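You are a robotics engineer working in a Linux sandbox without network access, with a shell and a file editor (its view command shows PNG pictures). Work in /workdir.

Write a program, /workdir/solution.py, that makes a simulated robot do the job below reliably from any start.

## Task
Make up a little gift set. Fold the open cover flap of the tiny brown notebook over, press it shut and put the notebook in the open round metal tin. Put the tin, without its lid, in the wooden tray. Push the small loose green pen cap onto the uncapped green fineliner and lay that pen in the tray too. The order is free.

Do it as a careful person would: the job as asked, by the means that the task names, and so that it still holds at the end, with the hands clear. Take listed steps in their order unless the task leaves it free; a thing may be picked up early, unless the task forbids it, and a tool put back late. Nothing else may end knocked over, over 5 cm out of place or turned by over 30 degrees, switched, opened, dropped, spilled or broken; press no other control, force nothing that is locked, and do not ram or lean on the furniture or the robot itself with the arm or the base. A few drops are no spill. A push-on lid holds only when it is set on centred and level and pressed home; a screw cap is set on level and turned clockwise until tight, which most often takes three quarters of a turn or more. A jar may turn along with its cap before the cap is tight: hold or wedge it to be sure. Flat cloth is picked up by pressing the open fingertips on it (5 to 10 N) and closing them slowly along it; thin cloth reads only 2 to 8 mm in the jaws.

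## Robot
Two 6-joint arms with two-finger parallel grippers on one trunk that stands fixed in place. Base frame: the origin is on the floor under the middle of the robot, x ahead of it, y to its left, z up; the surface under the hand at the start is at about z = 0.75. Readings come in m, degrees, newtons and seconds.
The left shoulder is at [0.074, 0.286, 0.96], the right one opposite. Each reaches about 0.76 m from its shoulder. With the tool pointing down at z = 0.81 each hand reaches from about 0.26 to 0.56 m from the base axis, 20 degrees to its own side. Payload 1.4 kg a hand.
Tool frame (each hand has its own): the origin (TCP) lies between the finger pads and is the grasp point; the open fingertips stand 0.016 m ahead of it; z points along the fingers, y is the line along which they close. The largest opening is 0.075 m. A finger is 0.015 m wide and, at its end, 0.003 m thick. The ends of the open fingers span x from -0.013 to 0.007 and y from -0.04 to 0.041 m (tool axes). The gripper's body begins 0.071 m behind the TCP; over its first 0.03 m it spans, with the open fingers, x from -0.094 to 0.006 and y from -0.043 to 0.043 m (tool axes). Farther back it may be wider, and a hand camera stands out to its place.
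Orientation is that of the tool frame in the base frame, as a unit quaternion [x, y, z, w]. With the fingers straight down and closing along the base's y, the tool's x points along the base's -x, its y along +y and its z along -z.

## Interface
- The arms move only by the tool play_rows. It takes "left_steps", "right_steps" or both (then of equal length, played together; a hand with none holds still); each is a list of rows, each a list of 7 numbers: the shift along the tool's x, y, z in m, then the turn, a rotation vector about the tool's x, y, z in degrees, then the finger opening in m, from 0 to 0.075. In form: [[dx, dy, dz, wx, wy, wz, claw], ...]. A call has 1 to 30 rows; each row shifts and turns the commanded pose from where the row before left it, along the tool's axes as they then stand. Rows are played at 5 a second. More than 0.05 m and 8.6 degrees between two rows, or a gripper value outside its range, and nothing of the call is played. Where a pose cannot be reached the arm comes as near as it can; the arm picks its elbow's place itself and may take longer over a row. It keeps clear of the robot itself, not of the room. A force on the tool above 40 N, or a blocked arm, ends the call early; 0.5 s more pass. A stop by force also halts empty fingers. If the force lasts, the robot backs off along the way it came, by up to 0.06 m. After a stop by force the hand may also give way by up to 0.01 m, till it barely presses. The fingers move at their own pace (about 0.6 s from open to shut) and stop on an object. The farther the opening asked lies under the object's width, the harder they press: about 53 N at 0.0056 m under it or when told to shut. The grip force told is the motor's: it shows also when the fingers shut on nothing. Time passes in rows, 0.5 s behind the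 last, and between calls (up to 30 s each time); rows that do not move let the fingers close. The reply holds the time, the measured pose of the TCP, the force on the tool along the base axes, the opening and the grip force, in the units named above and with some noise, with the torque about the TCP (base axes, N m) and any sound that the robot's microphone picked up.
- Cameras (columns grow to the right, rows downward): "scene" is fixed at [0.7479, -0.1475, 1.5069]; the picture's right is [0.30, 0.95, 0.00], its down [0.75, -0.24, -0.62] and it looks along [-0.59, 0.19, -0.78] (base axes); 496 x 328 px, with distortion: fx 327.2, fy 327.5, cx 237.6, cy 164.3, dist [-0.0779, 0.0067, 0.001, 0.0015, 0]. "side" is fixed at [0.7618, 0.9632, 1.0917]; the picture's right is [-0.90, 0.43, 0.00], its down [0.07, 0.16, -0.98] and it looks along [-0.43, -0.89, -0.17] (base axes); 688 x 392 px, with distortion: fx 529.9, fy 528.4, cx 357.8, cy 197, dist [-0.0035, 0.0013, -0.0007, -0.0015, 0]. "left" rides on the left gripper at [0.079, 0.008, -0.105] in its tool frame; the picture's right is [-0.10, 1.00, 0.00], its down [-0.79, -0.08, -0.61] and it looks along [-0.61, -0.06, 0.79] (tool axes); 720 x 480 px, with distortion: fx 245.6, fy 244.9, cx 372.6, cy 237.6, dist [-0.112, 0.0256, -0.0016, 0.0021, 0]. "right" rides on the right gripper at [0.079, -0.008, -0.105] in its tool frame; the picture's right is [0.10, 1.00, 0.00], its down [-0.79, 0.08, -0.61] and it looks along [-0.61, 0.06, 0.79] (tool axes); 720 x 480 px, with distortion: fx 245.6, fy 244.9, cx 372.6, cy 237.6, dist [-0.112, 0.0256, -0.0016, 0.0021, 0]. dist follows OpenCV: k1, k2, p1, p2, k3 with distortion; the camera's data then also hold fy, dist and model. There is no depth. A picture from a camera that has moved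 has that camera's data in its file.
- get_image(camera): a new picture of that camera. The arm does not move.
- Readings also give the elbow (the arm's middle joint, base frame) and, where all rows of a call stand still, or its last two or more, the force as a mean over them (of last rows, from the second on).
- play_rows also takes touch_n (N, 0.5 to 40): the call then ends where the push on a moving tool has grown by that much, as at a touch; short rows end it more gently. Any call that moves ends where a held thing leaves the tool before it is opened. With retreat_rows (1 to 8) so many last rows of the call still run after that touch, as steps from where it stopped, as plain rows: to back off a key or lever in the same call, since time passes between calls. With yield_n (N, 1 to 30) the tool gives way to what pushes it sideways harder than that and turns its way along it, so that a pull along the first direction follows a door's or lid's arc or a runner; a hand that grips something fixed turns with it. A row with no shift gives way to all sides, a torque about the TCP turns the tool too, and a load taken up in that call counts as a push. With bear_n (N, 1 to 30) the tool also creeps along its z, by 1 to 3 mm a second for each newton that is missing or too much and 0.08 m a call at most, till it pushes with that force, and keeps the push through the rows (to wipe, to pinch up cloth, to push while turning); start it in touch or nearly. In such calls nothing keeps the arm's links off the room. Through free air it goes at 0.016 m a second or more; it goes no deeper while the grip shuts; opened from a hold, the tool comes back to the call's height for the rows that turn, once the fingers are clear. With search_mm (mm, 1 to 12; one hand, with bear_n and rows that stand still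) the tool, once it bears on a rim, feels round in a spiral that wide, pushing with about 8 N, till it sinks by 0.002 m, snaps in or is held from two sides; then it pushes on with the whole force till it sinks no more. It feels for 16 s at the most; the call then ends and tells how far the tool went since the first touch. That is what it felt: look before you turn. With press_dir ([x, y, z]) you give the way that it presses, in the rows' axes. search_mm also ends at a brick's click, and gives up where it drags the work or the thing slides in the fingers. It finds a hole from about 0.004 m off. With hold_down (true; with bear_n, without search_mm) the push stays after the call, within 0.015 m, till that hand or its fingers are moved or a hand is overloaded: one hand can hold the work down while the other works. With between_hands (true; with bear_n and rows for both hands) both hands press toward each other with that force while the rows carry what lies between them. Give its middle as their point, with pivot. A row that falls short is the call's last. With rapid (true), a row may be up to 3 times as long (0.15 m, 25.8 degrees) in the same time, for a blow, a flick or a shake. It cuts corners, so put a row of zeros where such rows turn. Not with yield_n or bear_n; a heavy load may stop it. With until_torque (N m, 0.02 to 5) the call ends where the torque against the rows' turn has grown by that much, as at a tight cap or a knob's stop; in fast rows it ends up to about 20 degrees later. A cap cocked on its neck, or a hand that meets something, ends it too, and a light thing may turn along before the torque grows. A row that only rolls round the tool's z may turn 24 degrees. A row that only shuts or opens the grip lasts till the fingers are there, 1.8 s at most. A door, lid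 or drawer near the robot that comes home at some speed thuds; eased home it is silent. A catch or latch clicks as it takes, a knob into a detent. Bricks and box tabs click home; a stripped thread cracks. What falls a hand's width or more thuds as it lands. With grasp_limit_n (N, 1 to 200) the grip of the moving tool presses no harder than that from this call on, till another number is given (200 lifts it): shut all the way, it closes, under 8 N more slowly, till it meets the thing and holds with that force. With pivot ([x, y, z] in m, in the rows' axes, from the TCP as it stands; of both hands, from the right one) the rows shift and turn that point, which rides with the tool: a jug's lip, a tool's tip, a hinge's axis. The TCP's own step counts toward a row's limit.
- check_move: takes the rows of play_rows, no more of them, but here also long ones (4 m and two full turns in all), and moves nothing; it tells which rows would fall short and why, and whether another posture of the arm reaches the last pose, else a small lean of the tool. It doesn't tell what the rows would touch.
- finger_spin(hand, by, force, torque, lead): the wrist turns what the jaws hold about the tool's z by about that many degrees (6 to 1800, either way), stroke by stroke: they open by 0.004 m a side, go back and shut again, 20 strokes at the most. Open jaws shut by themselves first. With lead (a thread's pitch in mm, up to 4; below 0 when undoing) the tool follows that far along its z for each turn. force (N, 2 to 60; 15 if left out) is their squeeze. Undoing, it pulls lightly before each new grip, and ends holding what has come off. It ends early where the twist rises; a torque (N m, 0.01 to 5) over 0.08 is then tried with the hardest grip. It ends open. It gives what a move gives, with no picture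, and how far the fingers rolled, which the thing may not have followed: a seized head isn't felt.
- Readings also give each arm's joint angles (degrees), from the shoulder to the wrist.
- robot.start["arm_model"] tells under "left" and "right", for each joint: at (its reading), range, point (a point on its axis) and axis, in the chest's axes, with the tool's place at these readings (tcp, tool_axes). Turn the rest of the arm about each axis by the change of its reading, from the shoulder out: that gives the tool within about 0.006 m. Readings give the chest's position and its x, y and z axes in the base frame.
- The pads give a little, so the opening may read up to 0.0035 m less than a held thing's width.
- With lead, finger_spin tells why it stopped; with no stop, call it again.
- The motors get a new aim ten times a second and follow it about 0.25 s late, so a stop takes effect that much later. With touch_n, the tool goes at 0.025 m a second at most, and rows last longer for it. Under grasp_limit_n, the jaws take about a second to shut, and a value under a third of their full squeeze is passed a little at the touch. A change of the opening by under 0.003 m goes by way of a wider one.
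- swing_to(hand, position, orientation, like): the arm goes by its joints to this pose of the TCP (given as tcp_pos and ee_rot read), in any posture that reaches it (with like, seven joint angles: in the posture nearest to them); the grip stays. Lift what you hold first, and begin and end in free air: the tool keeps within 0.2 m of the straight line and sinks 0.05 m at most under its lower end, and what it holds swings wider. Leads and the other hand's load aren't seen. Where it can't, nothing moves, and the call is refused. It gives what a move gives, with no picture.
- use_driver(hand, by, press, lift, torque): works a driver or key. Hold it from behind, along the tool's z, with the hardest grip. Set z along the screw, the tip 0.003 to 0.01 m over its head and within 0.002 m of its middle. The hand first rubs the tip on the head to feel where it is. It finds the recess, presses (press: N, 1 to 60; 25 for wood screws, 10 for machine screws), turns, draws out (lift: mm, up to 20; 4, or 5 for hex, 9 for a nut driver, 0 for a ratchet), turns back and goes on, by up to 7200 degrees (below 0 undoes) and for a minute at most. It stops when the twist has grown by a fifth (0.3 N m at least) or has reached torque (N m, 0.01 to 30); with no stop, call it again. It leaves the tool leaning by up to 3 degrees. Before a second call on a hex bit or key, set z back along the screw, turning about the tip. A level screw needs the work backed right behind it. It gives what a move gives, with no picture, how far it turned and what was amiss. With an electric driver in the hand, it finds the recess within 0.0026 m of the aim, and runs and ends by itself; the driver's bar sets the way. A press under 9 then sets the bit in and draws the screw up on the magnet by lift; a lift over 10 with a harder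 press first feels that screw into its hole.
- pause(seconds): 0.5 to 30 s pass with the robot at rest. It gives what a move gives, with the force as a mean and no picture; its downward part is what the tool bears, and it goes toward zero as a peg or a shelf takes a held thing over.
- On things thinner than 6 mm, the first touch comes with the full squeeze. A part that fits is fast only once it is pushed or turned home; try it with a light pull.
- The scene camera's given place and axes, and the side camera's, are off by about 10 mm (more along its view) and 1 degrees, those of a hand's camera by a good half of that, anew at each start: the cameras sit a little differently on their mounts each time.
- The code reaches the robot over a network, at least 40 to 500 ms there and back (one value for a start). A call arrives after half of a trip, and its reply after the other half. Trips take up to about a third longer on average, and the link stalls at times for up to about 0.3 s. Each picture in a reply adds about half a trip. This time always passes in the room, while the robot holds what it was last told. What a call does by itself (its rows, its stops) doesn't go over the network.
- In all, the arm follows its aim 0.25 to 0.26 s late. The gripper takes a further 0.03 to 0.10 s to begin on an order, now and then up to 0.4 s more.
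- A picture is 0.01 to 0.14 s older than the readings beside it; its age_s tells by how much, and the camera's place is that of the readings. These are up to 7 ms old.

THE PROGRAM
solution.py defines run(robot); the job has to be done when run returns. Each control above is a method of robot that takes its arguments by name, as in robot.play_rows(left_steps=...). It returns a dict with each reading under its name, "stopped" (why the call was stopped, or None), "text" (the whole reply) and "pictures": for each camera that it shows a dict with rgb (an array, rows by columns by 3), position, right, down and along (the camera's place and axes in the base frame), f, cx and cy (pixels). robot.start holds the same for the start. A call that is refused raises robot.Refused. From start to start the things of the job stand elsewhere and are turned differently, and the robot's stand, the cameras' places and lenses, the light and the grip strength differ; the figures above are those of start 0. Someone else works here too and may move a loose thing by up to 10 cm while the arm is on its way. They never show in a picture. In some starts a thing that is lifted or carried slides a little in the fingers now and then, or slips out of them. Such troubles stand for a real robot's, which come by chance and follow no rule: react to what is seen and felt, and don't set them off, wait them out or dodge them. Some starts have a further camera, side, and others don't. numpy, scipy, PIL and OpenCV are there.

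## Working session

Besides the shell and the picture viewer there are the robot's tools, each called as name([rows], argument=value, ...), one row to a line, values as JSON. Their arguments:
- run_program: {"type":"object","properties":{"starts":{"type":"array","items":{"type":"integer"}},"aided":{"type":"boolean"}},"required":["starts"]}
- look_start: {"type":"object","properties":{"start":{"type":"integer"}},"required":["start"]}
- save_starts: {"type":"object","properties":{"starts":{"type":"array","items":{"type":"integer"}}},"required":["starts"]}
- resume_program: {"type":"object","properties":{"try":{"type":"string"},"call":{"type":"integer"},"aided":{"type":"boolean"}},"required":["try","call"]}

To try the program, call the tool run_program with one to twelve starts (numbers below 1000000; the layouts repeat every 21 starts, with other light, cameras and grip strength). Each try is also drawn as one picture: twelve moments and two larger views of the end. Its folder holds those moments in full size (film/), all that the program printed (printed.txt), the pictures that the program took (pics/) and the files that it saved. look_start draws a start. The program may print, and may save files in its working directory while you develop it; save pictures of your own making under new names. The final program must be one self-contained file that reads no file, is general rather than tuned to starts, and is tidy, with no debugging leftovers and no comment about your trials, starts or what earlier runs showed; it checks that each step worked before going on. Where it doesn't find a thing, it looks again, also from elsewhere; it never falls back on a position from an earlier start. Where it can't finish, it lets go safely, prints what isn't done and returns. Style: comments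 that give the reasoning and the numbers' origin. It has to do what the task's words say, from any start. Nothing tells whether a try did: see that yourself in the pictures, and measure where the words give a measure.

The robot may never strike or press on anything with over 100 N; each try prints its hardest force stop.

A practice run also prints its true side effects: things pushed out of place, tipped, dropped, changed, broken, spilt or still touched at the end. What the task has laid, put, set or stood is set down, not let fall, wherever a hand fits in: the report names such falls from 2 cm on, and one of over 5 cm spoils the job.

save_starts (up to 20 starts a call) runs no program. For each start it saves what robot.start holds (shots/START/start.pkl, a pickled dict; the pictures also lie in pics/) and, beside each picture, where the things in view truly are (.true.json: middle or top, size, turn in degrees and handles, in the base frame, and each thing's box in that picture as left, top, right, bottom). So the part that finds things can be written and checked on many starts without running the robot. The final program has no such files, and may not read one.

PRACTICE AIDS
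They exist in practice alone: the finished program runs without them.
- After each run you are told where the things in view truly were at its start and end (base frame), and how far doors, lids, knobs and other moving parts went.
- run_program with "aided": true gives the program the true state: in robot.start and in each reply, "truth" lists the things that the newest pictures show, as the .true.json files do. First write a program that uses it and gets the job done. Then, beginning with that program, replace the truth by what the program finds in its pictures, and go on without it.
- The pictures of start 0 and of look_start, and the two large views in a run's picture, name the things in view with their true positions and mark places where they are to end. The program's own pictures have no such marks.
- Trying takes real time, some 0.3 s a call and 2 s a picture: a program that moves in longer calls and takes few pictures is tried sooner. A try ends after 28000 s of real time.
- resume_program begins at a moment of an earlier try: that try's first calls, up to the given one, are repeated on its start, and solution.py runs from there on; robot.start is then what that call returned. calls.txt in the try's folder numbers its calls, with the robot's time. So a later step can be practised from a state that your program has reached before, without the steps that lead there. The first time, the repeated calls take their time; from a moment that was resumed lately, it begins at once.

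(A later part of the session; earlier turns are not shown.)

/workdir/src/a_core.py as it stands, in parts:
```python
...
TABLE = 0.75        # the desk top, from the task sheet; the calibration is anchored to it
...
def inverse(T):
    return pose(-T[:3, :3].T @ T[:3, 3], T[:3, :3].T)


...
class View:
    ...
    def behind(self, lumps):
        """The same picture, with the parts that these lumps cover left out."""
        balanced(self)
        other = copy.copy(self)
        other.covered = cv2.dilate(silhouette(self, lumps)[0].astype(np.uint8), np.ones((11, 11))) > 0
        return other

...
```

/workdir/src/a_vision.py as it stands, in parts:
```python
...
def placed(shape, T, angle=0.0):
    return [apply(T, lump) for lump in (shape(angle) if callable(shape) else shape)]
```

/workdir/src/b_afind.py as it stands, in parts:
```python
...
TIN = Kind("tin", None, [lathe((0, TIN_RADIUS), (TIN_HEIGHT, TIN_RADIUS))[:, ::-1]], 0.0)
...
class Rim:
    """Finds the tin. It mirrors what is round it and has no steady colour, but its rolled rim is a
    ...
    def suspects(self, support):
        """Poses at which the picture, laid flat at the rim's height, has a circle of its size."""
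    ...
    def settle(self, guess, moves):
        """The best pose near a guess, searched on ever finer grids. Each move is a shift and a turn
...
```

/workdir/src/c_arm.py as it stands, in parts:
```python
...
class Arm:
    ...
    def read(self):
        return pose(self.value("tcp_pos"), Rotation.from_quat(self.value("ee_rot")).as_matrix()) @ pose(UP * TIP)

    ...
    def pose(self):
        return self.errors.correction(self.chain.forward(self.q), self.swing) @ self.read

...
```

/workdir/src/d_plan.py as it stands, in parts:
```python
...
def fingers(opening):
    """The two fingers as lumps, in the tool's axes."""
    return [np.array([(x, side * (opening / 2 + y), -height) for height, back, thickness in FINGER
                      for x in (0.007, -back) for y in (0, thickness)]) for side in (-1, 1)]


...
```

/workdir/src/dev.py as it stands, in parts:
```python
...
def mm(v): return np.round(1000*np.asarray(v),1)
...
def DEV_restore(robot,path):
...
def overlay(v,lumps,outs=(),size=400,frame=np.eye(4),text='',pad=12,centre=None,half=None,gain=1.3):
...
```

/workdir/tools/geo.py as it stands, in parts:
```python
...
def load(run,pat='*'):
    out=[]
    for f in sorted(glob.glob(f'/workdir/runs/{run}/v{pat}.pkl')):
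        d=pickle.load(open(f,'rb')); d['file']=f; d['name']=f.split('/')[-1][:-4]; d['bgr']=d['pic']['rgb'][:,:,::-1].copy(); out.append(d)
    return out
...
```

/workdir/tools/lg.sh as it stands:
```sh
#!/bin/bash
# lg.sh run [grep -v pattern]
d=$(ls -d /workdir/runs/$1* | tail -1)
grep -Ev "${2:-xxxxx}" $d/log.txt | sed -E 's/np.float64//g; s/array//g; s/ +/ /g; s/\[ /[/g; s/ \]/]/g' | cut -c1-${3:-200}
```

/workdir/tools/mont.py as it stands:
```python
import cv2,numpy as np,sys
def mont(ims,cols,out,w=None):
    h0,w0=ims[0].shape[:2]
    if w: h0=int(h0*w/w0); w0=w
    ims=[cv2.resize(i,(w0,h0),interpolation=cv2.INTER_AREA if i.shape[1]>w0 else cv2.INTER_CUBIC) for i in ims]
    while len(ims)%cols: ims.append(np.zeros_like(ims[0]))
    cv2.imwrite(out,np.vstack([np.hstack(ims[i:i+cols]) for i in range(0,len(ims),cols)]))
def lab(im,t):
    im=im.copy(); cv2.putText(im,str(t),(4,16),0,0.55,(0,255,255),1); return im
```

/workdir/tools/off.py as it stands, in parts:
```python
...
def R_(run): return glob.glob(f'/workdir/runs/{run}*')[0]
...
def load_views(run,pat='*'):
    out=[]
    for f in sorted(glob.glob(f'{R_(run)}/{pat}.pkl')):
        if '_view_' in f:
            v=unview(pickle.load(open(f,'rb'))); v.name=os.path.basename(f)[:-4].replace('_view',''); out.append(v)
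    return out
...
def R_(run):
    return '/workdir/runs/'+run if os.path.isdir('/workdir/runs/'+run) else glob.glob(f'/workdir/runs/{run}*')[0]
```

View /workdir/v/a.png

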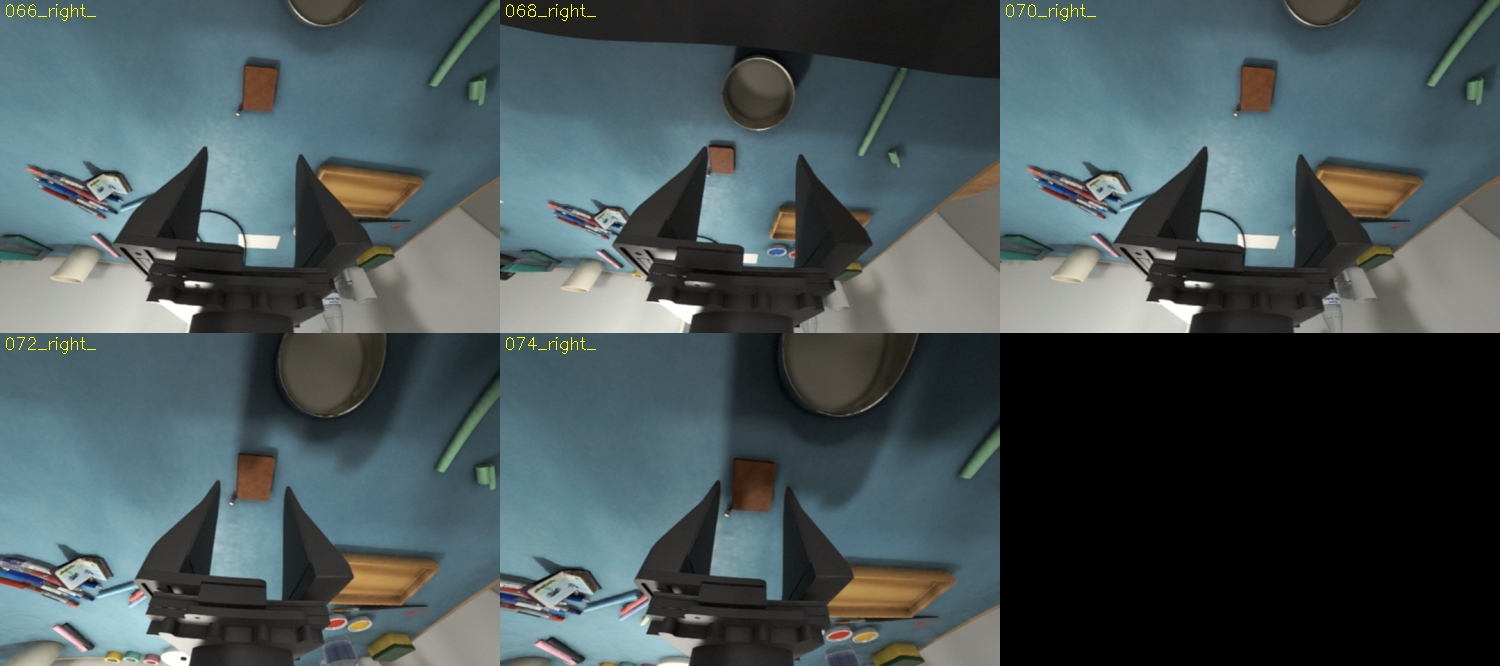

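```bash
cd /workdir && cat > /tmp/t.py <<'EOF'
exec(open('/workdir/tools/off.py').read())
import re
ims=[]
for run,ns in (('027_start0',None),('027_start4',[84])):
    log=open(R_(run)+'/log.txt').read()
    ns=ns or [int(n) for n in re.findall(r'CHECKPOINT trouble(\d+)',log)][:3]
    for n in ns:
        v=load_views(run,f'{n:03d}_*')[0]; rig,desk=DEV_restore(None,glob.glob(R_(run)+f'/ck_trouble{n if run[-1]=="0" else 86}.pkl')[0])
        a=rig.right; w=v.behind(placed(a.load.shape,v.tool@inverse(a.grasp))+placed(fingers(v.width),v.tool))
        rim=Rim(w); print(n,[mm(g[:3,3]) for g in rim.suspects(TABLE)],mm(desk.poses[TIN][:3,3]))
        s=rim.settle(desk.poses[TIN],np.c_[0.005*np.eye(3),np.zeros((3,3))]); print('  ',mm(s.pose[:3,3]),s.score,s.in_sight)
        ims.append(overlay(v,placed(TIN.shape,s.pose),size=600,gain=2))
mont(ims,2,'/workdir/v/a.png',600)
EOF
python /tmp/t.py
```

```text
86 [array([580.,  46., 750.]), array([658., 230., 750.]), array([592.,  50., 750.])] [213.1 -79.9 750. ]
   [213.2 -80.  753. ] 0.44886124439728564 0.5416666666666666Traceback (most recent call last):
  File "/tmp/t.py", line 9, in <module>
    a=rig.right; w=v.behind(placed(a.load.shape,v.tool@inverse(a.grasp))+placed(fingers(v.width),v.tool))
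                                   ^^^^^^^^^^^^
AttributeError: 'NoneType' object has no attribute 'shape'
```

View /workdir/v/a.png

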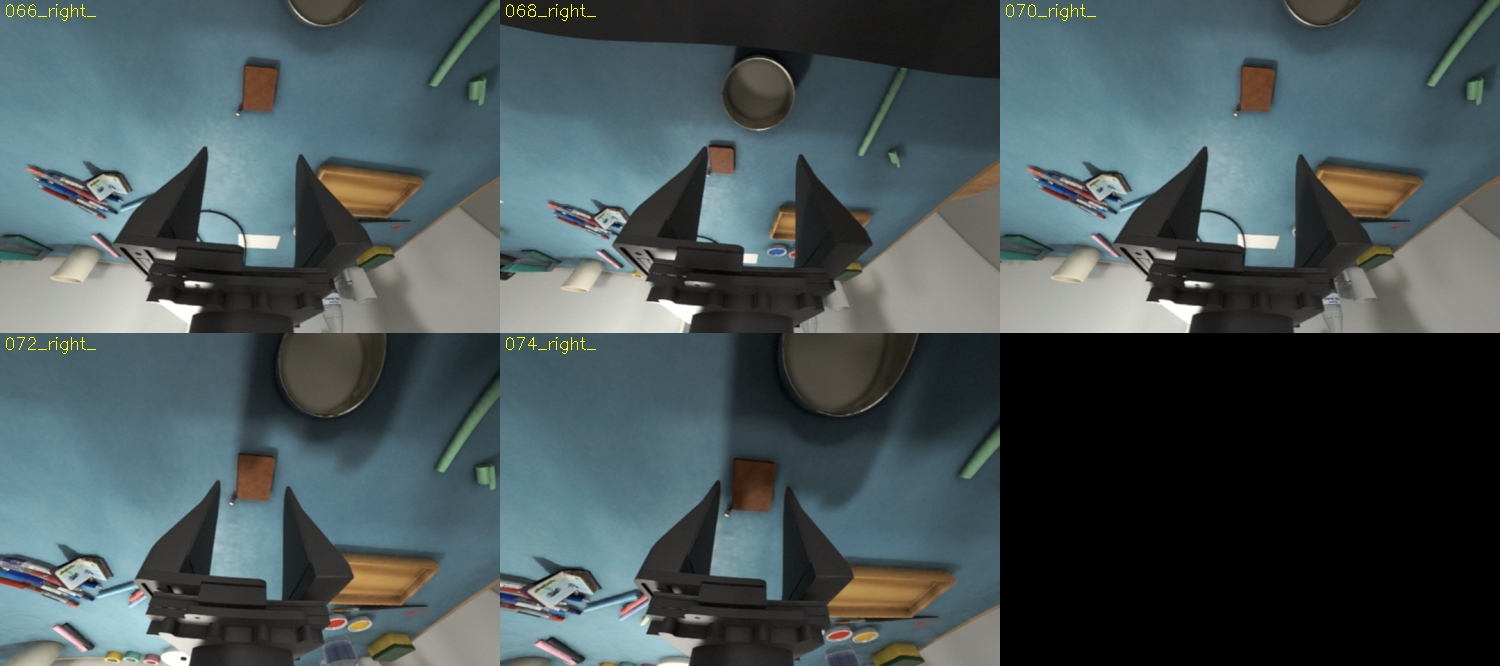

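```bash
cd /workdir && sed -i 's/a=rig.right; w/a=getattr(rig,v.side); w/' /tmp/t.py && python /tmp/t.py
```

```text
86 [array([580.,  46., 750.]), array([658., 230., 750.]), array([592.,  50., 750.])] [213.1 -79.9 750. ]
   [213.2 -80.  753. ] 0.44886124439728564 0.5416666666666666
122 [array([ 464., -450.,  750.]), array([ 584., -104.,  750.]), array([ 486., -454.,  750.])] [212.  -81.6 750. ]
   [214.2 -80.  752.2] 0.20990705490112305 0.5555555555555556
163 [array([ 462., -448.,  750.]), array([ 608., -100.,  750.]), array([ 484., -452.,  750.])] [211.9 -80.2 750. ]
   [213.  -80.6 750.5] 0.1581263088044666 0.5833333333333334
84 [array([ 248., -100.,  750.]), array([ 642., -102.,  750.]), array([ 630., -102.,  750.])] [ 248.9 -100.9  750. ]
   [ 248.9 -100.9  753.2] 0.799731409826944 0.5972222222222222
```

View /workdir/v/a.png

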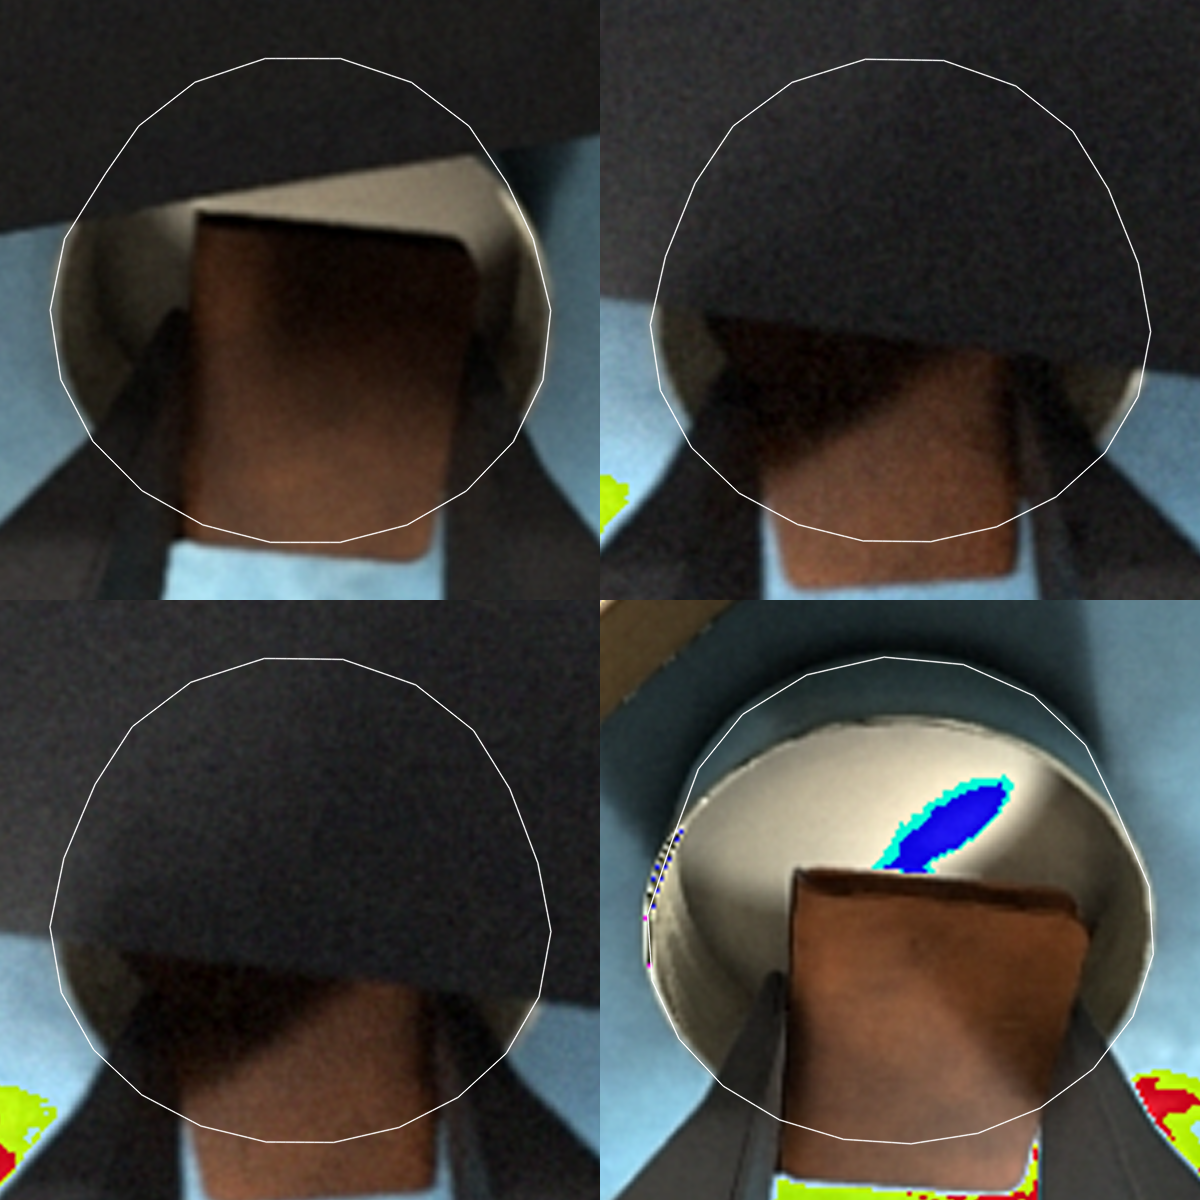

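```bash
cd /workdir && tools/lg.sh 027_start8 'lower|nudge|slide|push| way |  fit' 150 | grep -n "notebook\|tin\|CHECK\|TROUBLE" | awk '/put shut/{f=1} f' | head -60
```

```text
24:put shut notebook cost 5.64 [461.8 -8.2 754.] 120.0 roll 0.0
25: TRUE notebook [463 -4 792] y30.0 t1 f0.789 cover -0.0 charm -70.0
27: spot[84] tin [464.1 -7.5 764.1] yaw 0.0 sc 0.78 0.57 moved [2. -2.7 0.6]
29: TRUE notebook [466 -12 760] y31.0 t2 f0.757 cover 7.9 charm -43.0
30: spot[101] tin [461.9 -9.7 764.2] yaw 0.0 sc 0.87 1.00 moved [-2.2 -2.3 0.8]
31: spot[101] shut notebook [462.4 -12.6 760.6] yaw 121.1 sc 0.91 0.96 moved [-2.1 1.2 3.2]
32: inside shut notebook -1.9
33: TRUE notebook [464 -14 759] y31.0 t5 f0.754 cover 6.5 charm -50.8 tin [465 -9 764] y113.0 t0 f0.75
34:CHECKPOINT notebook call 101 t 199.3
36: spot[106] tin [462.9 -7.1 764.4] yaw 0.0 sc 0.73 1.00 moved [1. 2.6 0.9]
37: inside tin 170.7
38:take tin left cost 0.64 at [31.4 19.5 15.] pitch 20.0
39: spot[108] tin [462.3 -7.1 764.7] yaw 0.0 sc 0.82 0.89 moved [-0.6 -0. 1.2]
40: spot[110] tin [461.9 -7. 764.4] yaw 0.0 sc 0.80 0.83 moved [-0.3 0.1 0.9]
42: TRUE tin [461 -5 805] y107.0 t1 f0.791
44:put tin cost 0.0 [522.6 156. 754.] 80.6 roll 0.0
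45: TRUE tin [520 157 807] y-173.0 t2 f0.792
49: TRUE tin [527 153 770] y-173.0 t2 f0.755
52: spot[143] tin [524.8 154.5 767.6] yaw 0.0 sc 0.80 1.00 moved [-2. 2.5 0.1]
53: inside tin -1.1
54: TRUE tin [524 155 768] y-171.0 t0 f0.755 tray [524 209 759] y82.0 t0 f0.75
55:CHECKPOINT tin call 143 t 257.9
87:CHECKPOINT lined call 223 t 364.6
99:CHECKPOINT cap call 280 t 443.9
113: spot[302] tin [524.8 155.3 767.5] yaw 0.0 sc 0.90 1.00 moved [-0. 0.7 0.]
120:CHECKPOINT pen call 320 t 510.0
121: spot[320] shut notebook [527.1 146.8 767.1] yaw -176.8 sc 0.84 0.97 moved [-5.2 -4.8 5.7]
122: spot[320] tin [524.5 155.7 767.7] yaw 0.0 sc 0.88 1.00 moved [-0.3 0.5 0.2]
123: spot[320] shut notebook [524.6 145.1 769.3] yaw -5.3 sc 0.81 0.93 moved [-2.5 -1.7 7.9]
124: inside shut notebook 3.3
125:detour shut notebook 17.13384494741332 17.667049760867283
126:take shut notebook left cost 17.13 at [5.2 0. 1.2] pitch 10.0
127: spot[322] shut notebook NOT SEEN
128: spot[324] shut notebook NOT SEEN
129: spot[326] shut notebook [519.2 147. 768.3] yaw -179.4 sc 0.81 0.89 moved [-5.4 1.9 6.9]
130:take shut notebook left cost 18.76 at [5.2 0. 1.2] pitch 10.0
131: spot[328] shut notebook NOT SEEN
132: spot[330] shut notebook NOT SEEN
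133: spot[332] shut notebook [519.8 147.7 767.6] yaw -179.4 sc 0.81 0.89 moved [0.6 0.7 6.2]
134:take shut notebook left cost 16.41 at [5.2 0. 1.2] pitch 10.0
135: spot[334] shut notebook NOT SEEN
136: spot[336] shut notebook NOT SEEN
137: spot[338] shut notebook [526.3 147.2 764.] yaw 4.4 sc 0.90 0.95 moved [6.5 -0.5 2.6]
138:take shut notebook left cost 18.19 at [5.2 0. 1.2] pitch 10.0
139: spot[340] shut notebook NOT SEEN
140: spot[342] shut notebook [518.5 148.1 768.7] yaw -178.4 sc 0.81 0.86 moved [-7.8 1. 7.3]
141:take shut notebook left cost 16.87 at [5.2 0. 1.2] pitch 10.0
142: spot[344] shut notebook NOT SEEN
143: spot[346] shut notebook NOT SEEN
144: spot[348] shut notebook [519.7 147.9 766.9] yaw -179.3 sc 0.83 0.89 moved [1.2 -0.2 5.5]
145:TROUBLE the shut notebook was not seen twice in one place
146:CHECKPOINT trouble348 call 348 t 543.6
147: spot[350] open notebook NOT SEEN
148: spot[352] shut notebook [519.6 147.8 766.4] yaw -172.4 sc 0.83 0.89 moved [-0.2 -0.1 5.]
149: spot[354] tin [524.2 155.9 767.1] yaw 0.0 sc 0.78 1.00 moved [-0.3 0.1 -0.4]
150: spot[354] shut notebook NOT SEEN
151: spot[356] shut notebook NOT SEEN
152: spot[358] shut notebook [520.3 147.4 767.2] yaw -178.3 sc 0.84 0.88 moved [0.8 -0.4 5.8]
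153: inside shut notebook 3.8
154:detour shut notebook 16.98211575224249 17.5078354458849
```

```bash
cd /workdir && tools/lg.sh 027_start10 'lower|nudge|slide|push| way ' 150 | awk '/take cap /{f=1} f' | head -64
```

```text
take cap left cost 6.52 at [17. 0. -5.] pitch -0.0
 fit[186] left cap [290.6 96.8 755.4] yaw -135.5 tilt [0. -2.1] par 0.0 sc 0.91 0.99
 spot[186] cap [285.1 91.4 756.1] yaw -135.5 sc 0.91 0.99 moved [-1.4 -0.9 0.4]
 fit[188] left cap [290.8 97.3 756.4] yaw -135.2 tilt [-0. -2.3] par 0.0 sc 0.93 0.98
 spot[188] cap [285.3 91.8 757.1] yaw -135.2 sc 0.93 0.98 moved [0.2 0.4 1.4]
[197 295.3] gripped left p [278.4 85.7 751.9] err [-0.4 0.5 1.9] [0.2 0.2 0.2] lag [-0.5 3.1 9.7] F [-1.8 1.1 7.7] w 9.4 54.9
 TRUE cap [291 92 804] y-42.0 t93 f0.796
 fit[204] left pen [381.9 -157.9 796.9] yaw -149.9 tilt [-2.7 -29.9] par 0.0 sc 0.86 0.28
 fit[204] right pen [381.9 -159.3 796.3] yaw -149.8 tilt [-0.3 -30.] par 0.0 sc 0.88 0.8
 fit[204] left cap [344.3 -188. 793.9] yaw -151.2 tilt [-1.1 66.] par 0.0 sc 0.79 0.79
 fit[204] right cap [344.2 -179.6 800.1] yaw -149.1 tilt [-1. -69.2] par 0.0 sc 0.71 0.34
[204] measured [42.9 -2.6 7.8] [1.5 -1.3] F -0.7 1.2 lead [-0. -2. -5.] [-4. -2. 4.]
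 fit[209] left pen [382.1 -157.8 796.9] yaw -149.7 tilt [-3.2 -29.9] par 0.0 sc 0.82 0.25
 fit[209] right pen [382.2 -158.8 796.] yaw -149.9 tilt [-0.7 -29.9] par 0.0 sc 0.89 0.79
 fit[209] left cap [350.5 -182.1 787.1] yaw -150.7 tilt [-1.4 64.1] par 0.0 sc 0.81 0.81
 fit[209] right cap [351.4 -176.2 791.7] yaw -151.2 tilt [-1. 55.9] par 0.0 sc 0.6 0.32
[210] eased [35.8 -0. 0.] [-0.2 0.2] F 0.5 -1.9 lead [0. -0. -0.] [1. -1. -0.]
TROUBLE the cap is not to be seen in the left hand
CHECKPOINT trouble212 call 212 t 311.7
put cap cost 0.16 [293.3 -123.9 755.] 30.0 roll 0.0
 TRUE cap [305 -119 798] y121.0 t89 f0.79
[225 330.9] down left p [306.1 -115.9 752.4] err [-1.6 -0.1 5.8] [0.1 0.3 -0.2] lag [-0.4 0.2 10.5] F [-3.1 5.2 3.2] w 9.3 55.3
 TRUE cap [306 -121 760] y121.0 t89 f0.752
put pen cost 1.61 [369.2 -240. 754.6] 180.0 roll 0.0
 TRUE pen [422 -237 803] y-89.0 t91 f0.797
 fit[232] right pen [40.8 0.1 -2.4] yaw -0.0 tilt [-0.1 -0.] par 0.0 sc 0.88 0.88
 slid [0.9 0.2 -0.8] [-0. -0.3 -0.2] 0.88
[243 356.7] down right p [410.1 -240.8 750.4] err [0.1 -0.7 -2.] [0.1 0. -0.1] lag [0.8 -0.4 8.5] F [-0.7 -1.1 3.7] w 8.3 55.0
 TRUE pen [425 -237 755] y-89.0 t90 f0.749
 fit[248] right tray [419.2 23.1 750.3] yaw 74.5 tilt [0. 0.] par 0.0 sc 0.97 0.66
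 spot[248] tray [419.2 23.1 759.3] yaw 74.5 sc 0.97 0.66 moved [-0.8 -0.3 0.3]
 fit[250] right pen [369.4 -235.7 750.6] yaw 179.0 tilt [0. 0.] par 0.0 sc 0.62 0.81
 fit[250] right capped pen [351.5 -235.7 751.4] yaw -179.4 tilt [22.4 64.6] par 0.0 sc 0.42 0.93
 spot[250] pen NOT SEEN
 fit[252] right pen [370.3 -235.9 752.6] yaw 179.3 tilt [0. 0.] par 0.0 sc 0.52 0.77
 fit[252] right capped pen [368.5 -236.5 753.] yaw -179.7 tilt [0.8 -26.2] par 0.0 sc 0.41 0.81
 spot[252] pen NOT SEEN
 fit[255] left pen [369.4 -237.1 754.1] yaw 178.3 tilt [0. 0.] par 0.0 sc 0.47 0.55
 fit[255] left capped pen [369.2 -237.1 754.1] yaw 178.2 tilt [0.1 -6.4] par 0.0 sc 0.47 0.4
 spot[255] pen NOT SEEN
 spot[257] pen NOT SEEN
 spot[259] pen NOT SEEN
 spot[261] pen NOT SEEN
 fit[263] left pen [368.7 -239.2 754.5] yaw -179.5 tilt [0. 0.] par 0.0 sc 0.46 0.22
 fit[263] left capped pen [369.2 -239.8 754.6] yaw -179.5 tilt [2.2 74.9] par 0.0 sc 0.26 0.33
 spot[263] pen NOT SEEN
 fit[265] left pen [370.2 -235.4 754.] yaw 177.9 tilt [0. 0.] par 0.0 sc 0.2 0.11
 fit[265] left capped pen [370. -235.4 754.] yaw 177.0 tilt [0.5 -21.1] par 0.0 sc 0.23 0.11
 spot[265] pen NOT SEEN
 fit[267] left pen [365.2 -234.2 754.3] yaw 178.7 tilt [0. 0.] par 0.0 sc 0.39 0.15
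 fit[267] left capped pen [365.2 -234.4 754.4] yaw 178.8 tilt [0. -2.4] par 0.0 sc 0.36 0.14
 spot[267] pen NOT SEEN
 fit[269] left pen [368.5 -240.4 754.2] yaw -179.1 tilt [0. 0.] par 0.0 sc 0.66 0.43
 fit[269] left capped pen [370.9 -242.3 754.3] yaw -179.2 tilt [2.8 70.] par 0.0 sc 0.48 0.49
 spot[269] pen NOT SEEN
 fit[271] left pen [368.9 -240.8 754.3] yaw 179.6 tilt [0. 0.] par 0.0 sc 0.4 0.65
 fit[271] left capped pen [369.5 -242.1 754.3] yaw -180.0 tilt [0.5 84.] par 0.0 sc 0.35 0.68
 spot[271] pen NOT SEEN
 fit[273] left pen [370.8 -237.1 753.6] yaw 178.6 tilt [0. 0.] par 0.0 sc 0.6 0.7
 fit[273] left capped pen [365.5 -237.5 753.5] yaw 178.9 tilt [0.2 -26.3] par 0.0 sc 0.46 0.76
 spot[273] pen NOT SEEN
 fit[276] right pen [371.2 -236.3 753.9] yaw 179.6 tilt [0. 0.] par 0.0 sc 0.38 0.6
 fit[276] right capped pen [362.1 -237.2 754.] yaw -178.7 tilt [-1.2 -82.] par 0.0 sc 0.25 0.73
 spot[276] pen NOT SEEN
```

```bash
cd /workdir && ls -la src tools && wc -l src/*.py && cat src/a_core.py
```

```text
src:
total 184
drwxr-xr-x  2 agent agent  4096 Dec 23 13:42 .
drwxr-xr-x 11 agent agent  4096 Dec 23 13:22 ..
-rw-r--r--  1 agent agent 10713 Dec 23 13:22 a_core.py
-rw-r--r--  1 agent agent  9364 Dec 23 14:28 a_vision.py
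-rw-r--r--  1 agent agent  9910 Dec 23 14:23 b_afind.py
-rw-r--r--  1 agent agent  7037 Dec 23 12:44 b_calib.py
-rw-r--r--  1 agent agent 13152 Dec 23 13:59 c_arm.py
-rw-r--r--  1 agent agent 17579 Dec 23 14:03 d_plan.py
-rw-r--r--  1 agent agent  7000 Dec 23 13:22 dev.py
-rw-r--r--  1 agent agent   862 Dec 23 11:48 e1.py
-rw-r--r--  1 agent agent   822 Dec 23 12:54 e10.py
-rw-r--r--  1 agent agent  1055 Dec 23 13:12 e11.py
-rw-r--r--  1 agent agent  1095 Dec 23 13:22 e12.py
-rw-r--r--  1 agent agent   462 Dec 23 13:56 e13.py
-rw-r--r--  1 agent agent   913 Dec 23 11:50 e2.py
-rw-r--r--  1 agent agent   344 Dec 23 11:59 e3.py
-rw-r--r--  1 agent agent  1249 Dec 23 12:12 e4.py
-rw-r--r--  1 agent agent  1191 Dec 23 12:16 e5.py
-rw-r--r--  1 agent agent  1075 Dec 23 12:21 e6.py
-rw-r--r--  1 agent agent  2954 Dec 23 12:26 e7.py
-rw-r--r--  1 agent agent  1232 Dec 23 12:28 e8.py
-rw-r--r--  1 agent agent   371 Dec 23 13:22 e9.py
-rw-r--r--  1 agent agent 14143 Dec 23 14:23 f_job.py
-rw-r--r--  1 agent agent 11047 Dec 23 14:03 g_steps.py
-rw-r--r--  1 agent agent  4455 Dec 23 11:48 lib0.py

tools:
total 72
drwxr-xr-x  2 agent agent 4096 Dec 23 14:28 .
drwxr-xr-x 11 agent agent 4096 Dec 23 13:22 ..
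-rwxr-xr-x  1 agent agent  163 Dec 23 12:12 b.sh
-rw-r--r--  1 agent agent  376 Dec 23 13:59 ed.py
-rw-r--r--  1 agent agent 2815 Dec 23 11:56 fit1.py
-rw-r--r--  1 agent agent 1938 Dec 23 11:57 fit2.py
-rw-r--r--  1 agent agent  580 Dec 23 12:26 fv.py
-rw-r--r--  1 agent agent 1458 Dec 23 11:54 geo.py
-rw-r--r--  1 agent agent  914 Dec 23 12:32 lay.py
-rwxr-xr-x  1 agent agent  206 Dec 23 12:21 lg.sh
-rw-r--r--  1 agent agent  474 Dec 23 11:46 mont.py
-rw-r--r--  1 agent agent 1422 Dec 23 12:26 off.py
-rw-r--r--  1 agent agent  824 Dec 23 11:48 pv.py
-rw-r--r--  1 agent agent  520 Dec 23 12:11 recal.py
-rw-r--r--  1 agent agent 1795 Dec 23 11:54 sfm.py
-rwxr-xr-x  1 agent agent  218 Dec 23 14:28 sum.sh
-rw-r--r--  1 agent agent  734 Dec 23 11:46 summ.py
-rw-r--r--  1 agent agent  653 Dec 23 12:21 vw.py
   258 src/a_core.py
   172 src/a_vision.py
   180 src/b_afind.py
   126 src/b_calib.py
   268 src/c_arm.py
   317 src/d_plan.py
    94 src/dev.py
    18 src/e1.py
    10 src/e10.py
    16 src/e11.py
    19 src/e12.py
     7 src/e13.py
    18 src/e2.py
     8 src/e3.py
    21 src/e4.py
    22 src/e5.py
    15 src/e6.py
    47 src/e7.py
    21 src/e8.py
     7 src/e9.py
   269 src/f_job.py
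   233 src/g_steps.py
    87 src/lib0.py
  2233 total
import copy

import cv2
import numpy as np
from scipy.optimize import least_squares
from scipy.signal import fftconvolve
from scipy.spatial.transform import Rotation

TABLE = 0.75        # the desk top, from the task sheet; the calibration is anchored to it
OPEN = 0.075        # largest opening of the jaws
TIP = 0.016         # the fingertips stand this far ahead of the TCP
UP = np.array([0.0, 0.0, 1.0])
JOINTS = [0, 1, 3, 4, 5, 6]     # the third of the seven readings is a joint that does not move


class Trouble(Exception):
    """A step did not work; the text says what was seen or felt."""


# ---------------------------------------------------------------- geometry

def unit(v):
    v = np.asarray(v, float)
    return v / np.maximum(np.linalg.norm(v, axis=-1, keepdims=True), 1e-12)


def turn(rotvec):
    return Rotation.from_rotvec(rotvec).as_matrix()


def rotvec(R):
    return Rotation.from_matrix(R).as_rotvec()


def pose(p=(0, 0, 0), R=np.eye(3)):
    T = np.eye(4)
    T[:3, :3], T[:3, 3] = R, p
    return T


def inverse(T):
    return pose(-T[:3, :3].T @ T[:3, 3], T[:3, :3].T)


def about(point, axis, angles):
    """The move, or an array of moves, that turns about a line."""
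    x, y, z = axis
    twist = np.array([[0, -z, y, 0], [z, 0, -x, 0], [-y, x, 0, 0], [0, 0, 0, 0]])
    twist[:3, 3] = -twist[:3, :3] @ point
    return np.eye(4) + np.multiply.outer(np.sin(angles), twist) + np.multiply.outer(1 - np.cos(angles), twist @ twist)


def apply(T, points):
    return np.asarray(points, float) @ T[:3, :3].T + T[:3, 3]


def carried(poses, points):
    """The points as each of many poses places them."""
    return points @ np.swapaxes(poses[..., :3, :3], -1, -2) + poses[..., None, :3, 3]


def difference(A, B):
    """The shift and the turn that take pose B to pose A."""
    return np.r_[A[:3, 3] - B[:3, 3], rotvec(A[:3, :3] @ B[:3, :3].T)]


def shifted(T, by):
    return pose(T[:3, 3] + by, T[:3, :3])


def at_height(T, z):
    return shifted(T, UP * (z - T[2, 3]))


def aimed(T, origin, axis):
    """The pose with this origin and x axis that is least turned from T."""
    normal = np.cross(T[:3, 0], axis)
    return pose(origin, turn(unit(normal) * np.arctan2(np.linalg.norm(normal), T[:3, 0] @ axis)) @ T[:3, :3])


def heading(v):
    return np.arctan2(v[1], v[0])


def level(yaw):
    return np.array([np.cos(yaw), np.sin(yaw), 0.0])


def pointing_down(yaw, pitch=0.0, roll=0.0):
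    """Tool axes with the fingers down and the camera looking toward yaw.
    Pitch swings the fingertips away from the camera's side, roll swings them to the left."""
    return turn(UP * yaw) @ turn([roll, 0, 0]) @ turn([0, -pitch, 0]) @ np.diag([-1.0, 1.0, -1.0])


# ---------------------------------------------------------------- arm model

class Chain:
    """The arm as its motors read it. Poses are those of the point between the fingertips."""

    UPRIGHT = np.radians([0, 0, 0, 0, 90, 0])       # at these readings the whole arm points straight up

    def __init__(self, model, chest):
        self.zero = np.radians(model["at"])[JOINTS]
        self.limits = np.radians(model["range"])[JOINTS]
        self.points = np.array(model["point"])[JOINTS] + chest
        self.axes = unit(np.array(model["axis"])[JOINTS])
        axes = Rotation.from_matrix(np.transpose(model["tool_axes"])).as_matrix()
        self.tool = pose(model["tcp"] + chest, axes) @ pose(UP * TIP)
        # Upper arm, forearm and wrist link lie in one upright plane: complex numbers, up + i * outward.
        tool, points, axes = self.forward(self.UPRIGHT)
        planar = points[:, 2] + 1j * points[:, 0]
        self.shoulder = np.r_[points[0, :2], points[1, 2]]
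        self.collar, self.upper, self.fore, self.link = np.diff(planar[:5])
        self.wrist = apply(inverse(tool), points[3] + UP * self.link.real)
        self.senses = np.sign(axes.sum(axis=1))

    def forward(self, q):
        """The tool's pose, and a point on and the direction of each joint's axis."""
        T, points, axes = np.eye(4), [], []
        for point, axis, angle in zip(self.points, self.axes, q - self.zero):
            points.append(apply(T, point))
            axes.append(T[:3, :3] @ axis)
            T = T @ about(point, axis, angle)
        return T @ self.tool, np.array(points), np.array(axes)

    def tools(self, q):
        """The tool's pose for each of an array of joint angles."""
        T = self.tool
        for joint in range(5, -1, -1):
            T = about(self.points[joint], self.axes[joint], q[..., joint] - self.zero[joint]) @ T
        return T

    def posture(self, tools):
        """Joint angles, elbow up, for a pose or an array of poses. Beyond its reach the arm is straight."""
        wrist = tools[..., :3, :3] @ self.wrist + tools[..., :3, 3] - self.shoulder
        bearing = np.arctan2(wrist[..., 1], wrist[..., 0])
        # The tool's three axes: their parts outward + i * across, and upward.
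        flat = (tools[..., 0, :3] + 1j * tools[..., 1, :3]) * np.exp(-1j * bearing)[..., None]
        planar = tools[..., 2, :3] + 1j * flat.real
        dip = np.angle(planar[..., 2]) % (2 * np.pi)
        normal = (planar * np.exp(-1j * dip)[..., None]).imag
        span = (wrist[..., 2] + 1j * (np.hypot(wrist[..., 0], wrist[..., 1]) - self.collar.imag)
                - self.link.real * np.exp(1j * dip))
        upper, fore = abs(self.upper), abs(self.fore)
        bend = np.arccos(np.clip((abs(span) ** 2 - upper ** 2 - fore ** 2) / (2 * upper * fore), -1, 1))
        shoulder = np.angle(span / (upper + fore * np.exp(1j * bend)))
        elbow = bend - np.angle(self.fore)
        angles = [bearing, shoulder, elbow, dip - shoulder - elbow, -np.arcsin(flat[..., 2].imag),
                  np.arctan2(-normal[..., 1], normal[..., 0])]
        return self.UPRIGHT + self.senses * np.stack(angles, axis=-1)


class Errors:
    """How an arm and its camera differ from their readings. The numbers are multiples of a
    spread round an expected value, so that zero is the best guess before any picture."""

    COUNT = 20

    def __init__(self, x=np.zeros(COUNT)):
        self.offsets = 0.04 * x[:6]                         # rad; the sheet tells of 2 to 6 degrees
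        self.base = 0.007 * x[6:9]                          # m
        self.mount_shift = 0.008 * x[9:12]                  # m, in the tool's axes
        self.mount_turn = turn(0.008 * x[12:15])
        # Shoulder, elbow and two wrist joints sag with the lever of the hand's weight (rad per m).
        self.sag = np.array([0.015, 0.0, 0.1, 0.16]) + np.array([0.01, 0.02, 0.04, 0.04]) * x[15:19]
        # No weight loads the first joint, so it trails its motor by its play, either way.
        self.play = 0.002 + 0.0005 * x[19]

    def correction(self, frames, swing):
        """The rigid move that takes a pose as read to the true one."""
        T, points, axes = frames
        weight_at = 0.7 * points[5] + 0.3 * T[:3, 3]
        angles = self.offsets.copy()
        angles[0] -= self.play * swing
        angles[1:5] += self.sag * np.sum(np.cross(weight_at - points[1:5], -UP) * axes[1:5], axis=1)
        G = pose(self.base)
        for point, axis, angle in zip(points, axes, angles):
            G = G @ about(point, axis, angle)
        return G

    def mounted(self, nominal):
        """The camera's true pose on the tool."""
        return pose(nominal[:3, 3] + self.mount_shift, self.mount_turn @ nominal[:3, :3])


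# ---------------------------------------------------------------- pictures

class View:
    """One picture. That of a hand's camera also keeps the arm's readings."""

    def __init__(self, picture, arm=None):
        self.rgb = picture["rgb"]
        self.matrix = np.array([[picture["f"], 0, picture["cx"]],
                                [0, picture.get("fy", picture["f"]), picture["cy"]], [0, 0, 1]])
        self.dist = np.array(picture.get("dist", np.zeros(5)), float)
        axes = np.transpose([picture["right"], picture["down"], picture["along"]])
        self.read = pose(picture["position"], Rotation.from_matrix(axes).as_matrix())
        self.camera, self.side = self.read, None
        self.values = self.colours = None
        self.covered = np.zeros(self.rgb.shape[:2], bool)
        if arm:
            self.side, self.width, self.swing = arm.side, arm.width, arm.swing
            self.frames = arm.chain.forward(arm.q)
            self.mount = inverse(arm.read) @ self.read
            self.correct(arm.errors, self.mount if arm.mount is None else arm.mount)

    def correct(self, errors, mount):
        self.tool = errors.correction(self.frames, self.swing) @ self.read @ inverse(mount)
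        self.camera = self.tool @ errors.mounted(mount)

    def behind(self, lumps):
        """The same picture, with the parts that these lumps cover left out."""
        balanced(self)
        other = copy.copy(self)
        other.covered = cv2.dilate(silhouette(self, lumps)[0].astype(np.uint8), np.ones((11, 11))) > 0
        return other

    def in_frame(self, frame):
        """The same picture, with its places counted in another frame."""
        other = copy.copy(self)
        other.camera = inverse(frame) @ self.camera
        return other

    def pixels_of_local(self, points):
        xy = points[..., :2] / np.maximum(points[..., 2:], 1e-3)
        x, y = np.moveaxis(np.clip(xy, -4, 4), -1, 0)
        k1, k2, p1, p2, k3 = self.dist
        r2 = x * x + y * y
        gain = 1 + r2 * (k1 + r2 * (k2 + r2 * k3))
        bent = np.stack([x * gain + 2 * p1 * x * y + p2 * (r2 + 2 * x * x),
                         y * gain + 2 * p2 * x * y + p1 * (r2 + 2 * y * y)], axis=-1)
        return bent * np.diag(self.matrix)[:2] + self.matrix[:2, 2]

    def pixels(self, points):
        return self.pixels_of_local(apply(inverse(self.camera), points))

    def local_rays(self, pixels):
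        flat = cv2.undistortPointsIter(np.reshape(pixels, (-1, 1, 2)).astype(float), self.matrix,
                                       self.dist, None, None, (3, 50, 1e-6)).reshape(-1, 2)
        return unit(np.c_[flat, np.ones(len(flat))])

    def rays(self, pixels):
        return self.local_rays(pixels) @ self.camera[:3, :3].T

    def on_plane(self, pixels, z):
        rays = self.rays(pixels)
        reach = (z - self.camera[2, 3]) / np.minimum(rays[:, 2:], -1e-3)
        return self.camera[:3, 3] + rays * reach


def sample(image, pixels):
    """The image's values at these (column, row) places, zero outside it."""
    grid = np.clip(pixels, -9, 9000).astype(np.float32)
    if grid.ndim == 2:
        return cv2.remap(image, grid[None], None, cv2.INTER_LINEAR)[0]
    return cv2.remap(image, grid, None, cv2.INTER_LINEAR)
```

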